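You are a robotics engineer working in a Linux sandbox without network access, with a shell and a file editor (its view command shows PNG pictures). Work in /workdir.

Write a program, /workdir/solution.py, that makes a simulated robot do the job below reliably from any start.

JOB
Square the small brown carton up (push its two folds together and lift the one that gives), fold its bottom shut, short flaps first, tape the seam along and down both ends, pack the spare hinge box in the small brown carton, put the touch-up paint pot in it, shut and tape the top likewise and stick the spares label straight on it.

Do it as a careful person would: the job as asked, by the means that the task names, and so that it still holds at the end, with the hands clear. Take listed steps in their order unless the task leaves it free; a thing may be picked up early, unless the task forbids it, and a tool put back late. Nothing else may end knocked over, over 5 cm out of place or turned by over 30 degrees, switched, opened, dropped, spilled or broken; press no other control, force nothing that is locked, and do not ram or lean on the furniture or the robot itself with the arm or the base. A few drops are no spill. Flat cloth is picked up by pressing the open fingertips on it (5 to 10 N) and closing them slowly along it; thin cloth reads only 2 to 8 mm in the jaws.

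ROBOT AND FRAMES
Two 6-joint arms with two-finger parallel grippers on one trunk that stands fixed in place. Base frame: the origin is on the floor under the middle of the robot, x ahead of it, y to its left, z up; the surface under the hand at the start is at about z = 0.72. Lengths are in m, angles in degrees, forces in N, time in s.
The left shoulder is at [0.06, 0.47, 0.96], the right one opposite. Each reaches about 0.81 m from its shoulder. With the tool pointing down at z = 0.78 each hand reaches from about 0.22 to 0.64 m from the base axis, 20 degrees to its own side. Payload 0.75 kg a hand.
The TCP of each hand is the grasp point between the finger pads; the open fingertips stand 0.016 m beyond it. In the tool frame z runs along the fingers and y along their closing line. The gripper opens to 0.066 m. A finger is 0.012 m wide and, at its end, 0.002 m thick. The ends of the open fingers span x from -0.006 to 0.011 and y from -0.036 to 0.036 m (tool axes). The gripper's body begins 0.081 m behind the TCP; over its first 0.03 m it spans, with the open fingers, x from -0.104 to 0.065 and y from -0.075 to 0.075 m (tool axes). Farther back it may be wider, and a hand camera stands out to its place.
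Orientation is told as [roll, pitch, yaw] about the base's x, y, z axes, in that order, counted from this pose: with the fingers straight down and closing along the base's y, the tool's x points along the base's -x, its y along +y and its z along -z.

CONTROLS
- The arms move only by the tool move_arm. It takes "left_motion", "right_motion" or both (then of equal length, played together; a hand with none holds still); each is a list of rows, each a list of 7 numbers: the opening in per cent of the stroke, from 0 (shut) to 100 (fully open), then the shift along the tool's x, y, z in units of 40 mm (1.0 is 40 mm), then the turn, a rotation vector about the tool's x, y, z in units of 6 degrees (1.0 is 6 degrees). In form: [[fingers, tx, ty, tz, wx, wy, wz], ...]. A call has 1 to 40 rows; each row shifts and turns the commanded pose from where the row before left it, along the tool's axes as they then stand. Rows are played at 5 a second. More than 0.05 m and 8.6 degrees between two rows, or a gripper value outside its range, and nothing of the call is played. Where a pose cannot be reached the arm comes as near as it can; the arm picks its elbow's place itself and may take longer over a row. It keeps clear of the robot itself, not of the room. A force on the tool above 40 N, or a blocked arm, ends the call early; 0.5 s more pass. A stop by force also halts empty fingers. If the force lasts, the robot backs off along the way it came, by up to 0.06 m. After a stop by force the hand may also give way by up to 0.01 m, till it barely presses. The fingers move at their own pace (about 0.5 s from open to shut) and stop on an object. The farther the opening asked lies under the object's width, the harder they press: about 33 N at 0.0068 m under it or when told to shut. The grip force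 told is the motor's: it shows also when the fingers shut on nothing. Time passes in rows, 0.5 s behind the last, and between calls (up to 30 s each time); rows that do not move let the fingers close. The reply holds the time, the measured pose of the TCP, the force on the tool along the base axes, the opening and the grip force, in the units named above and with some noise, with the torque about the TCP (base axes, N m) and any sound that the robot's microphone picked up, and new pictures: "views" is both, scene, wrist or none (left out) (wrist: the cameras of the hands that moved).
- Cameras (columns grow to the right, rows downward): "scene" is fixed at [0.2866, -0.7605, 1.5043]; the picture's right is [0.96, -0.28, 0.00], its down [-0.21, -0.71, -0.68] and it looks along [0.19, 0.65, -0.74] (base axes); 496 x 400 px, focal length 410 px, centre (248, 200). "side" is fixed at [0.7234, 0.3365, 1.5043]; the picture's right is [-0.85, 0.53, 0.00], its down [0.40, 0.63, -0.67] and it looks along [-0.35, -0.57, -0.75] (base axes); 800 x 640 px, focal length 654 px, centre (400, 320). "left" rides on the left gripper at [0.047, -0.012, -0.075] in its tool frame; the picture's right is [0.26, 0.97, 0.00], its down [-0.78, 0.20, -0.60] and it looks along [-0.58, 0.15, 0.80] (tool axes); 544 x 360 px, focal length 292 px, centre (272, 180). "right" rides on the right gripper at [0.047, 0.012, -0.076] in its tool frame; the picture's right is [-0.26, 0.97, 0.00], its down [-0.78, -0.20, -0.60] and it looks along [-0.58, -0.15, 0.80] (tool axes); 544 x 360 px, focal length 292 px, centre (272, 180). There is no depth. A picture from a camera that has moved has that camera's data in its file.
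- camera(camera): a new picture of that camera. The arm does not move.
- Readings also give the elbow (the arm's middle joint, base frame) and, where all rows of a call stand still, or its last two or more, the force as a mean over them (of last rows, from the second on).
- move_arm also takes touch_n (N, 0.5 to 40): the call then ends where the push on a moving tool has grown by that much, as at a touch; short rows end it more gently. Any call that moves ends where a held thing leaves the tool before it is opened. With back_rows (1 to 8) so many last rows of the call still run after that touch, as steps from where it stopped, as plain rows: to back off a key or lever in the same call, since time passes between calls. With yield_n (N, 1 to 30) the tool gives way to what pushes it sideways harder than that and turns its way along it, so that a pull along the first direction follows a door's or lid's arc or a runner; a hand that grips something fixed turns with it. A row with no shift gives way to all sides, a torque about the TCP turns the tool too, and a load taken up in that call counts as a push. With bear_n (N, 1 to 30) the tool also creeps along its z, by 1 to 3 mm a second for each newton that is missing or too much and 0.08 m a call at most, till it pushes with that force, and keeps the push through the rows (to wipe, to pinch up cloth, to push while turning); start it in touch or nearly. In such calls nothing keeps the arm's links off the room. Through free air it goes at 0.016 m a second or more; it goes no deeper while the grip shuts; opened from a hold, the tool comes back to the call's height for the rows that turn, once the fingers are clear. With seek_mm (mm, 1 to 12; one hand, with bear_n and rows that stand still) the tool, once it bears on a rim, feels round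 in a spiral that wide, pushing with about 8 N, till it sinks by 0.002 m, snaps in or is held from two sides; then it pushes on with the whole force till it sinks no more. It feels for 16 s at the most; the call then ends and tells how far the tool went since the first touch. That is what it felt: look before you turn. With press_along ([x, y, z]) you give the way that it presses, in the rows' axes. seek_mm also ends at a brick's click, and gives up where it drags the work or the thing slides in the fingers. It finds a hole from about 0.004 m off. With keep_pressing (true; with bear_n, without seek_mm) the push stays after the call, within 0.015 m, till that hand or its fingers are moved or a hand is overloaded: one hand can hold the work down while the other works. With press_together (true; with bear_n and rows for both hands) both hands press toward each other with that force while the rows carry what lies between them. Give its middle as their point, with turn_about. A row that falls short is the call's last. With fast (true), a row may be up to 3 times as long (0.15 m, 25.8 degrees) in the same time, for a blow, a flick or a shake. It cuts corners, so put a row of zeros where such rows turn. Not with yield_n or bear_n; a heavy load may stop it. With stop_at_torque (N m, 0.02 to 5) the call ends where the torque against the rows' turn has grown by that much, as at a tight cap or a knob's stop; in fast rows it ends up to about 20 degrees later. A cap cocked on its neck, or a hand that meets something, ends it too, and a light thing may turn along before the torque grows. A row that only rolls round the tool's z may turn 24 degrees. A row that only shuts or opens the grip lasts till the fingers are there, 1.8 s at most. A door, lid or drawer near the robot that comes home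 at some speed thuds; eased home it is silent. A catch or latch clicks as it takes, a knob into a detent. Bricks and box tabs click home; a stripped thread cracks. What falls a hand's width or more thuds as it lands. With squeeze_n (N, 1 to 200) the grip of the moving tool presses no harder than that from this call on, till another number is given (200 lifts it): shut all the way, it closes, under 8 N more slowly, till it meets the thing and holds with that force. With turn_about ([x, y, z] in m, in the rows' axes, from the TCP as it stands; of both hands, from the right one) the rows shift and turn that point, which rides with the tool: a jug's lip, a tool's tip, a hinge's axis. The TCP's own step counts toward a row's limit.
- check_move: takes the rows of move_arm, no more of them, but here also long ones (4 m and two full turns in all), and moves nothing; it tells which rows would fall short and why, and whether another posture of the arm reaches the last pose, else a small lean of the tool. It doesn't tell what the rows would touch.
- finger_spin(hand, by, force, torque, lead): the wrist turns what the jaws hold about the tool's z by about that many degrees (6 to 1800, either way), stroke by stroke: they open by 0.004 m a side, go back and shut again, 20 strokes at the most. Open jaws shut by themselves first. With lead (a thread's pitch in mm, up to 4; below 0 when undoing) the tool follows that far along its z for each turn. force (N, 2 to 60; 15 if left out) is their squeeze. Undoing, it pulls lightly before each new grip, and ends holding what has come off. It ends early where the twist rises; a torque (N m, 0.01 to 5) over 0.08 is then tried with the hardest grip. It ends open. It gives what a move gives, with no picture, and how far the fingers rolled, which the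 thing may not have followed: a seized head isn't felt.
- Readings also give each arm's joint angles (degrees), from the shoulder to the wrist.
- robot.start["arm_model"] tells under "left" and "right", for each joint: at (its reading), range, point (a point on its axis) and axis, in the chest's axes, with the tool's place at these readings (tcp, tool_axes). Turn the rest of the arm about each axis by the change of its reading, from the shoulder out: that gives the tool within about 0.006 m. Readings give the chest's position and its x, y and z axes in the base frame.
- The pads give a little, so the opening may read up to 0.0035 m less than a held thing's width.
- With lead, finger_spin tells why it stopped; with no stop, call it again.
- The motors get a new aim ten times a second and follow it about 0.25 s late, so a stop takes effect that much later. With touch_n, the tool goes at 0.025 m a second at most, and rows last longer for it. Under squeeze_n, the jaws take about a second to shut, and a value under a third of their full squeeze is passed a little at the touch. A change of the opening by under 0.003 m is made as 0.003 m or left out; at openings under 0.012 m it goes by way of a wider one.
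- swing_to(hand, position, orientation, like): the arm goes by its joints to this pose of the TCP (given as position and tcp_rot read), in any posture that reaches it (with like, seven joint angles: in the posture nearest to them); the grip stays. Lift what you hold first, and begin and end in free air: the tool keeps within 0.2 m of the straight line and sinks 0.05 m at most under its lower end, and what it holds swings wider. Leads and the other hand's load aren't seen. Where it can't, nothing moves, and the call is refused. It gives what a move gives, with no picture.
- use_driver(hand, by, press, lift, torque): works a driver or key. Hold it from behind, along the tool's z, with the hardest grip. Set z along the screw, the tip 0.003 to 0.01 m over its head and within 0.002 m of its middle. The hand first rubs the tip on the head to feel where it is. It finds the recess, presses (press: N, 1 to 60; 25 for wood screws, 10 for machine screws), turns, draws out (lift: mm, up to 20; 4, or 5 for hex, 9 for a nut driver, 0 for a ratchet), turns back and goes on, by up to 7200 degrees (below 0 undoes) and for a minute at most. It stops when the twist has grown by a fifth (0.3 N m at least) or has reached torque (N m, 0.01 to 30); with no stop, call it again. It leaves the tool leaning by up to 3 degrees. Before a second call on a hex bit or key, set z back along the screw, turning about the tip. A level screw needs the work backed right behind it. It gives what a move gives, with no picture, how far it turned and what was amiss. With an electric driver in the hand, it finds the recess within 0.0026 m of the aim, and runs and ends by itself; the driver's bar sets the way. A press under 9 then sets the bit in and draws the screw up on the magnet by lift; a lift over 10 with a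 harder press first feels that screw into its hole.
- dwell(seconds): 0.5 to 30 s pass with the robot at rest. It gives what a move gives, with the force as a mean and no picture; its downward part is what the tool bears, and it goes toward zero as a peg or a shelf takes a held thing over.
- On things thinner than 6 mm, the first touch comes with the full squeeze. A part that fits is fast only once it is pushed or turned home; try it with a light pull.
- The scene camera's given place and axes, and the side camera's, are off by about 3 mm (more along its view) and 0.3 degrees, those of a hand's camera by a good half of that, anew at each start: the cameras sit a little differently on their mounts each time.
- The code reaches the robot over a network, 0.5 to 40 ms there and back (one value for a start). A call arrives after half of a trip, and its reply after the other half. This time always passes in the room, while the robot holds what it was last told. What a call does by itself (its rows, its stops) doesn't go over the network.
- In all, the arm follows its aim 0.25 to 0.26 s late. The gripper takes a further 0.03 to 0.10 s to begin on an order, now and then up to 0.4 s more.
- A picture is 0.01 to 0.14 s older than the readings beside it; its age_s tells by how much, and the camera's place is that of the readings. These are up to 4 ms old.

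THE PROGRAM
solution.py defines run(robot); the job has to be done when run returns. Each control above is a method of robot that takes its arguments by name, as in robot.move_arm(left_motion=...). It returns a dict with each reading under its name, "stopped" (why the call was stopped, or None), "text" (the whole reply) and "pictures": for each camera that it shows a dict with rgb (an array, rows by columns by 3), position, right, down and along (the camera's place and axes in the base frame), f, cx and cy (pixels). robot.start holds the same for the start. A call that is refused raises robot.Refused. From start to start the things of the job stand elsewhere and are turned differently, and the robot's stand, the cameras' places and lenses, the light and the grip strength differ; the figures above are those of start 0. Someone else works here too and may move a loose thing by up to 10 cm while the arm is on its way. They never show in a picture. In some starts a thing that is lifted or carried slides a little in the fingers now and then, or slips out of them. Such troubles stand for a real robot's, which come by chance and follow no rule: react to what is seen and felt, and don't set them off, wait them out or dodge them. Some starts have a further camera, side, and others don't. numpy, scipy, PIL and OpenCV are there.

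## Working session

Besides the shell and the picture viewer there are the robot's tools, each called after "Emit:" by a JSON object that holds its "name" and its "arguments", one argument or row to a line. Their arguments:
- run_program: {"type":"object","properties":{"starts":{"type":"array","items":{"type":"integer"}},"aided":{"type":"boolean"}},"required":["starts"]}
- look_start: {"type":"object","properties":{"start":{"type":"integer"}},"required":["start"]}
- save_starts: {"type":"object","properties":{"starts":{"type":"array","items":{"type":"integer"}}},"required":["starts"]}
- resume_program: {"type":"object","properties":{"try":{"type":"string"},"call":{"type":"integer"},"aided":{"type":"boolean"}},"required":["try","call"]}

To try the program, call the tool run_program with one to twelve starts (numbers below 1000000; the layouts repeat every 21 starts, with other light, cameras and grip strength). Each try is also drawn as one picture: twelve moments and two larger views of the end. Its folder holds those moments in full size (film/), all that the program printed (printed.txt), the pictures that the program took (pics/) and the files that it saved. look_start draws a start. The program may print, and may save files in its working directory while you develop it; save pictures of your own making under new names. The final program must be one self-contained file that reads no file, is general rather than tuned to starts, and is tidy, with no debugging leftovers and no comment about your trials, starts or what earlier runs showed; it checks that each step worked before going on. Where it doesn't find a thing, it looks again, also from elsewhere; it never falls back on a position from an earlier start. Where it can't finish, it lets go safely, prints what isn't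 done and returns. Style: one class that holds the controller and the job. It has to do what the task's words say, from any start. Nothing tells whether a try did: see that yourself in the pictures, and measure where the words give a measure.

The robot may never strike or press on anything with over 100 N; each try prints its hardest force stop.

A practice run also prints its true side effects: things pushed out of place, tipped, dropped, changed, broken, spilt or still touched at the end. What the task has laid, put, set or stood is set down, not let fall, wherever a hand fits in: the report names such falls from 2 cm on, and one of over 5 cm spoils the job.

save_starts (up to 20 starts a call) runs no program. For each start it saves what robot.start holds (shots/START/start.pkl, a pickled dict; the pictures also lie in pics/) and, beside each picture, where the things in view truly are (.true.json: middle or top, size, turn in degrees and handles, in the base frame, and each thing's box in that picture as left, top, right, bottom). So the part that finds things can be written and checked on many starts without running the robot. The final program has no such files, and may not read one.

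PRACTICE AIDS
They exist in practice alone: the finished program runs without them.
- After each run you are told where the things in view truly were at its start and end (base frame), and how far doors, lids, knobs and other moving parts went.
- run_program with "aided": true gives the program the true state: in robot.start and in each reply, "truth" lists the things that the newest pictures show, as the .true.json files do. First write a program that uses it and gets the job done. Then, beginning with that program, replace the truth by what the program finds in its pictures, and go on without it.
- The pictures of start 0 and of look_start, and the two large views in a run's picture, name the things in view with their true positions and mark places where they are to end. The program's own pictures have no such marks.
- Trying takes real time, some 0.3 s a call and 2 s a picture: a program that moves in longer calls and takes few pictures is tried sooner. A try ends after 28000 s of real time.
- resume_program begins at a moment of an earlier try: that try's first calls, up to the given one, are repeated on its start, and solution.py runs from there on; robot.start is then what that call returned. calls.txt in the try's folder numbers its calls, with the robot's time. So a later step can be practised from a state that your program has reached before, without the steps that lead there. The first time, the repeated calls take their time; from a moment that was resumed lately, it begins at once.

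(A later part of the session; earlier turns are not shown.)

```bash
cd /workdir && ls && wc -l src/*.py && cat src/[a-y]_*.py | diff - old/final_098.py && echo same
```

```text
L
b.sh
dev
dry.py
dryall.sh
mk.py
old
pics
runs
shots
solution.py
src
start0
tmp
tools_montage.py
   175 src/a_geom.py
    76 src/b_cam.py
    42 src/c_body.py
   146 src/d_shapes.py
   272 src/e_fit.py
   482 src/m_ctl.py
   193 src/n_find.py
   252 src/p_square.py
   162 src/q_flaps.py
   268 src/r_tape.py
   190 src/s_pack.py
    71 src/t_job.py
  2329 total
same
```

```bash
cd /workdir && cat src/p_square.py
```

```text
    # ----- squaring up

    @staticmethod
    def backstop(place, off=0.0, height=0.0, roll=0.0):
        """The shut left fingers at the lying carton's left fold."""
        a, b = axes(place)
        R = rot(Z, 20) @ frame(-Z * cosd(40) - b * sind(40), x=-a) @ rot(Z, roll)
        return fingertip(at(place, -0.015, LONG / 2 + off, height), R, x=0.005, y=0.002)

    @staticmethod
    def straddle(place, across, height, tilt, finger):
        """The open right fingers astride the right fold; finger is -1 for the outer one and 1 for the inner."""
        a, b = axes(place)
        R = frame(b * sind(tilt) - Z * cosd(tilt), x=-a)
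        return fingertip(at(place, -0.01, across, height), R, y=0.034 * finger)

    def lifter(self, place, radius, rise, tilt=32):
        """The outer right fingertip's edge on the right fold, as that swings about the nearest crease."""
        across, height = -LONG / 2 - radius * cosd(rise) - 0.001, CARD + radius * sind(rise) - 0.0005
        return self.straddle(place, across, height, tilt, -1)

    def squaring_place(self):
        """Where the flat carton and the hands at its folds have the most room."""
        def bulk(place):
            return [balls_on(lying_panels(place, 2)), balls_on(lying_panels(moved(place, 0, 0.012), 85)),
                    balls_at(self.backstop(place, 0.012), 0), balls_at(self.lifter(place, SHORT + 0.012, 0)),
                    balls_at(self.straddle(place, -LONG / 2 - SHORT - 0.02, 0.03, 30, -1))]
        return self.roomiest(vec(0.335, -0.06, 0), bulk, (0, 0.015), np.arange(-8, 5) / 100, (0, -4, 4))

    def drag_flat(self, to):
        """Slides the flat carton to a place under the fingertips of both hands."""
        def hands(place, up=0.0):
            turn = rot(Z, place[2])
            lean = leaning(turn @ vec(-0.6, 1, 0), 22)
            return {'left': fingertip(at(place, -0.02, 0.085, 0.008 + up), lean, x=0.005),
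                    'right': fingertip(at(place, -0.02, -0.2, 0.011 + up), turn @ DOWN)}

        def path(via):
            return places_between(self.place, via, 2)[1:] + places_between(via, to, 3)[1:]

        vias = [(self.place + to) / 2] + [moved(self.place, -0.02, side) for side in (0.015, -0.015)]
        via = max(vias, key=lambda via: sum(min(self.gap([balls_on(lying_panels(p, 2))]), 0.01) for p in path(via)))
        stops = [hands(place) for place in path(via)]
        self.travel(**ways(hands(self.place, 0.06), hands(self.place), *stops), grip=dict(left=OPEN, right=OPEN))
        self.move(0.6, **hands(self.place, 0.008))
        self.move(0.3, **hands(self.place), push=dict(left=-Z * 4, right=-Z * 4), rest=3)
        pull = unit(at(to) - at(self.place) + X * 1e-6) * 2 - Z * 4
        self.move(0.5, **ways(*stops), push=dict(left=pull, right=pull), rest=1)
        self.move(0.5, **ways(hands(to, 0.005), hands(to, 0.06)), push=SLACK)
        self.place = to

    def plant(self, place, left, right, roll=0.0):
        """Sets the left fingers on the table, where the carton will lie against them once it is at a place.
        left and right are the poses that are to follow; the right hand goes to its first one."""
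        self.travel(left=[self.backstop(place, CARD + 0.02, 0.08), self.backstop(place, CARD, 0, roll)] + left,
                    right=[shifted(right[0], Z * 0.09)] + right, grip=dict(left=SHUT, right=OPEN))
        self.move(0.6, left=self.backstop(place, CARD, 0.012, roll), right=shifted(right[0], Z * 0.012))
        self.settle(*HANDS)
        self.move(0.2, left=self.backstop(place, CARD, -0.003, roll), right=right[0], rest=2)
        self.stay(left=-Z * 5)

    def span(self):
        """The distance between the fingertips of the two hands."""
        left, right = (p + R[:, 2] * TIP for p, R in map(self.pose, HANDS))
        return norm(left - right)

    def crack(self, roll):
        """Pushes the flat carton's folds together and lifts the right one, until the tube opens.

        It opens only if the fingers' edges bear on the folds close to their creases, so the right
        fingertip takes its height from the table.
        """
        b, place = axes(self.place)[1], moved(self.place, 0, 0.012 - CARD)
        start = self.lifter(self.place, SHORT + 0.012, -0.8)
        self.plant(place, [], [shifted(start, -Z * 0.003), self.lifter(self.place, 0.163, 75)], roll)
        level = Z * (self.pose('right')[0][2] - start[0][2])
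        on = shifted(self.lifter(place, SHORT, self.shear), level)
        miss = 0.0
        for _ in range(4):
            self.move(0.3, right=shifted(on, -b * 0.02 - Z * miss), push=dict(right=b * 0), rest=1)
            self.move(0.2, right=shifted(on, -Z * miss), push=dict(right=b * 4), rest=2)
            high = self.pose('right')[0][2] - on[0][2]
            if abs(high) < 0.0013:
                break
            miss += 0.8 * high
        level = level + b * np.clip((self.pose('right')[0] - on[0]) @ b, -0.008, 0.008)
        self.move(push=dict(left=-Z * 5 - b * 7, right=b * 11), rest=3)
        flat = self.span()
        self.move(0.25, right=[shifted(self.lifter(place, SHORT, rise), level) for rise in (10, 19, 27)], rest=1)
        arc = [shifted(self.lifter(place, 0.166, rise, tilt), level)
               for rise, tilt in ((35, 32), (50, 28), (65, 22), (78, 16))]
        if self.span() < flat - 0.004:
            self.move(0.4, right=arc[:2], push=dict(left=-Z * 5 - b * 2, right=b * 3))
            self.move(0.4, right=arc[2:], push=dict(right=b * 2))
            self.move(0.6, right=arc[-2::-1], push=dict(right=b * 0))
        self.move(0.4, right=[self.lifter(place, SHORT, 14), self.lifter(place, 0.195, 10)],
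                  push=dict(left=-Z * 4, right=b * 0))
        self.shift('right', Z * 0.08 - b * 0.01)
        self.move(0.6, left=self.backstop(place, 0.04, 0.08), push=dict(left=b * 0))
        self.place, self.shear = place, 18

    def bend_square(self):
        """Pushes the opened tube square and on as far as its creases go, after which it stays square."""
        def pushing(place, rise):
            radius, tilt = np.interp(rise, [15, 60, 90], [0.158, 0.14, 0.125]), np.interp(rise, [60, 80], [30, 45])
            across = -LONG / 2 - radius * cosd(rise) - 0.002 * sind(rise)
            return self.straddle(place, across, radius * sind(rise), tilt, -1)

        def bending(place, shear):
            across = -LONG / 2 - SHORT * cosd(shear) + 0.033 / sind(shear / 2) - 0.002
            return self.straddle(place, across, SHORT * sind(shear) + 0.005, 45 - 0.62 * (shear - 90), 1)

        b, place = axes(self.place)[1], moved(self.place, 0, 0.012 - CARD)
        # The tube is going to lean far to the left: before that, it goes to the right until it has the room.
        to = self.roomiest(place, lambda p: [balls_on(lying_panels(p, shear)) for shear in (110, 135)],
                           (0,), -np.arange(14) / 100, (0,))
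        rises = np.linspace(max(self.shear - 4, 9), 90, 7)
        arc = [pushing(place, rise) for rise in rises]
        self.plant(place, [self.backstop(to, 0.003, 0.025)],
                   [shifted(pushing(self.place, rises[0]), -b * 0.03), *arc, bending(to, 90), bending(to, 135)])
        self.shear = 90
        self.note_carton()
        self.move(0.4, right=arc, push=dict(right=b * 2))
        self.move(0.3, right=bending(place, 92), push=dict(right=-Z * 13 + b), rest=3)
        self.move(0.15, left=[self.backstop(place, 0.007, 0.003), self.backstop(place, 0.02, 0.025)],
                  push=dict(left=b * 0))
        if to[1] < place[1]:
            self.move(0.2, left=self.backstop(place, 0.003, 0.025), push=dict(left=-b * 3), rest=1)
            self.move(push=dict(right=-Z * 2 + b * 2), rest=1)
            self.move(0.4, left=self.backstop(to, 0.003, 0.025), right=bending(to, 90))
            self.move(0.2, right=bending(to, 92), push=dict(right=-Z * 13 + b), rest=4)
        self.move(0.7, left=[self.backstop(to, 0.03, 0.04), self.backstop(to, 0.1, 0.28)], push=dict(left=b * 0))
        self.move(0.4, right=[bending(to, shear) for shear in (100, 110)], push=dict(right=-Z * 13 + b * 2))
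        self.move(0.4, right=[bending(to, shear) for shear in (120, 128, 135)], push=dict(right=-Z * 7 + b * 2))
        self.call('dwell', seconds=6)
        self.move(0.4, right=[bending(to, shear) for shear in (125, 115, 105, 100)], push=dict(right=-Z * 2))
        self.move(0.3, right=backed(bending(to, 95), 0.03), push=dict(right=b * 0))
        self.shift('right', Z * 0.05 - b * 0.03)
        self.place = moved(to, 0, -0.005)

    def square_up(self):
        rolls = itertools.cycle((0, -10, 10))
        for _ in range(10):
            if self.shear > 78:
                return
            to = self.squaring_place()
            if self.shear > 8:
                self.bend_square()
            elif not self.is_at(to, 0.012, 3):
                self.drag_flat(to)
            else:
                self.crack(next(rolls))
            self.see_carton(*HANDS)
        raise Mishap('the carton does not stay square')

    # ----- moving the carton between the hands

    def slide(self, to, half, height):
        """Slides the carton to a place between the fingertips of both hands, on its left and right walls, which
        lie half away from its middle. It turns and goes sideways with them, but hardly along these walls."""
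        def hands(place, off=0.0):
            middle, out = at(place, height=height), axes(place)[1]
            return {hand: fingertip(middle + out * sign * (half + off), leaning(out * sign, 42), x=-0.005)
                    for hand, sign in zip(HANDS, (1, -1))}

        def pressing(place):
            return dict(left=-axes(place)[1] * 3, right=axes(place)[1] * 3)

        stops = [hands(place) for place in places_between(self.place, to, 4)]
        wide = hands(self.place, 0.02)
        self.travel(**ways(both(wide, backed, 0.08), wide, *stops), grip=dict(left=OPEN, right=OPEN))
        self.move(0.7, **wide)
        self.move(0.3, **stops[0], push=pressing(self.place), rest=2)
        self.move(0.5, **ways(*stops[1:]), push=pressing(to), rest=1)
        self.move(0.6, **ways(hands(to, 0.02), both(hands(to, 0.02), backed, 0.08)), push=SLACK)
        self.place = moved(to, (at(self.place) - at(to)) @ axes(to)[0])

    @staticmethod
    def pinching(middle, out, half, lean, tilt):
        """Both hands' open fingertips on two opposite walls: the left one's faces out. The fingers point a
        little toward lean, and lie side by side across it."""
        poses = {}
        for hand, sign in zip(HANDS, (1, -1)):
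            R, edge = frame(-sign * out * cosd(tilt) + lean * sind(tilt), x=-lean), 0.005 * np.clip(tilt / 5, -1, 1)
            poses[hand] = fingertip(middle + out * sign * half - lean * edge, R, x=edge)
        return poses

    def pinch_and_turn(self, stops, half, force):
        """Takes the carton between both hands through stops (middle, out, lean, tilt) and lets it go."""
        def hands(stop, off=0.0):
            return self.pinching(stop[0], stop[1], half + off, *stop[2:])

        def pressing(stop):
            return dict(left=-stop[1] * force, right=stop[1] * force)

        wide = hands(stops[0], 0.022)
        self.travel(**ways(both(wide, shifted, Z * 0.1), wide, *map(hands, stops)), grip=dict(left=OPEN, right=OPEN))
        self.move(0.7, **wide)
        self.settle(*HANDS)
        self.move(0.3, **hands(stops[0]))
        self.move(push=pressing(stops[0]), rest=4)
        for stop in stops[1:]:
            self.move(0.5, **hands(stop), push=pressing(stop))
            if self.span() < 2 * half - 0.035:
                raise Mishap('the carton is not between the hands')
        self.move(push=SLACK, rest=3)
        wide = hands(stops[-1], 0.025)
        self.move(0.4, **wide)
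        self.move(**both(wide, shifted, Z * 0.12))

    def pinched_bulk(self, stop, half):
        """Balls on the hands at a stop of pinch_and_turn."""
        return np.vstack([balls_at(pose) for pose in self.pinching(stop[0], stop[1], half, *stop[2:]).values()])

    def stand_up(self):
        """Stands the square tube on its top flaps."""
        if not self.lying:
            return
        self.square_up()
        half = LONG / 2 + CARD

        def taking(place):
            a, b = axes(place)
            return at(place, 0, -SHORT / 2 * cosd(self.shear), SHORT / 2 + CARD + 0.008), b, a, 10

        def rolled(place, height, roll):
            a, b = axes(place)
            return at(place, height=height), b, rot(b, roll) @ a, 10

        def lying_bulk(place):
            return [balls_on(lying_panels(place, 90)), self.pinched_bulk(taking(place), half + 0.015)]

        def rolling(place):
            return [rolled(place, 0.2, roll) for roll in (15, 50, 90)] + [
                rolled(place, FLAP + WALL / 2 + up, 90) for up in (0.02, 0)]

        def rolling_bulk(place):
            tubes = [tube_panels(middle - np.cross(lean, out) * SHORT / 2, frame(np.cross(lean, out), x=lean), 90,
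                                 np.zeros((2, 4))) for middle, out, lean, _ in rolling(place)]
            return [balls_on(np.vstack(tubes)), self.pinched_bulk(rolling(place)[-1], half + 0.02)]

        ys = np.arange(-9, 4) / 100
        to = self.roomiest(vec(0.335, -0.06, 0), lying_bulk, (0, 0.015), ys, (0,))
        if self.gap(lying_bulk(self.place)) < min(self.gap(lying_bulk(to)), 0.015) - 0.008 or abs(self.place[2]) > 12:
            self.slide(to, half, 0.035)
            self.see_carton(*HANDS)
        end = self.roomiest(vec(0.36, -0.07, 0), rolling_bulk, (-0.01, 0, 0.015), ys, (0,))
        first = taking(self.place)
        self.pinch_and_turn([first, (first[0] + Z * 0.06, *first[1:])] + rolling(end), half, 10)
        self.lying, self.place, self.rim, self.flaps = False, end - vec(0, 0, 90), HIGH_RIM, np.zeros(4)
        self.see_carton(*HANDS)
```

```bash
cd /workdir && cat tmp/bs.py; cat dev/e61.py; cat tmp/lib.py; cat mk.py; ls runs | tail -5
```

```text
exec(open('tmp/lib.py').read())
import re,os
for run in sorted(glob.glob('runs/09[45]_*')):
    name=os.path.basename(run)
    for l in open(run+'/trace.txt'):
        m=re.match(r'#(\d+) room bend_square \[(.*?)\]',l)
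        if not m: continue
        j=job(name,int(m[1])); to=np.array(m[2].split(),float)*(.001,.001,1); place=moved(j.place,0,.012-CARD)
        rows=j.follow({'left':(j.aim('left'),j.backstop(to,.003,.025))},{'left':j.goal['left']},.4)
        print(name[9:],np.round(place*(1000,1000,1)),m[2],np.round(j.goal['left']),None if rows[-1] is None else np.round(rows[-1]['left']),'room',round(j.room('left',j.goal['left'],[j.backstop(to,.003,.025)])))
print(JOINT_LOW,JOINT_HIGH)
def experiment(c):
    c.see_all(); c.persist(c.square_up); c.persist(c.stand_up)
import pickle,numpy as np,glob,cv2
np.set_printoptions(precision=3,suppress=True,linewidth=200)
exec(''.join(open(f).read() for f in sorted(glob.glob('/workdir/src/[a-y]_*.py'))))
_S={}
def rundir(run): return glob.glob(f'/workdir/runs/{run}*')[0]
def job(run,n):
    if run not in _S: _S[run]=pickle.load(open(rundir(run)+'/states.pkl','rb'))
    j=Job.__new__(Job); j.__dict__.update(pickle.loads(_S[run][n])); return j
def shots(run,kind=None):
    out=[s for s in pickle.load(open(rundir(run)+'/shots.pkl','rb')) if kind in (None,s['kind'])]
    return out
def views_of(s):
    return [{k:(cv2.imdecode(v[k],-1) if k in('rgb','free') else v[k]) for k in v} for v in s['views']]
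def draw(im,v,shape,col):
    m,sp=pieces(shape[0],.006); ok=in_sight(v['p'],m,shape[1])
    for a in project(v,m[ok]): cv2.circle(im,(int(a[0]),int(a[1])),1,col,-1)
#!/usr/bin/env python3
"""mk.py exp1.py [exp2.py ...] [@try:call]  -> solution.py (dev build)"""
import sys,glob,pickle,base64
src=''.join(open(f).read() for f in sorted(glob.glob('/workdir/src/[a-y]_*.py')))
state=[]; files=[]
for a in sys.argv[1:]:
    if a[0]=='@':
        t,n=a[1:].split(':'); d=glob.glob(f'/workdir/runs/{t}*')[0]
        state.append(base64.b64encode(pickle.load(open(d+'/states.pkl','rb'))[int(n)]).decode()); print(d)
    else: files.append(a)
out=src+f'\nSTATE={state!r}\n'+open('/workdir/dev/dev.py').read()+''.join(open(f).read() for f in files)
compile(out,'solution.py','exec'); open('/workdir/solution.py','w').write(out)
098_start50012
098_start50013
098_start50014
098_start50015
099_start50005
```

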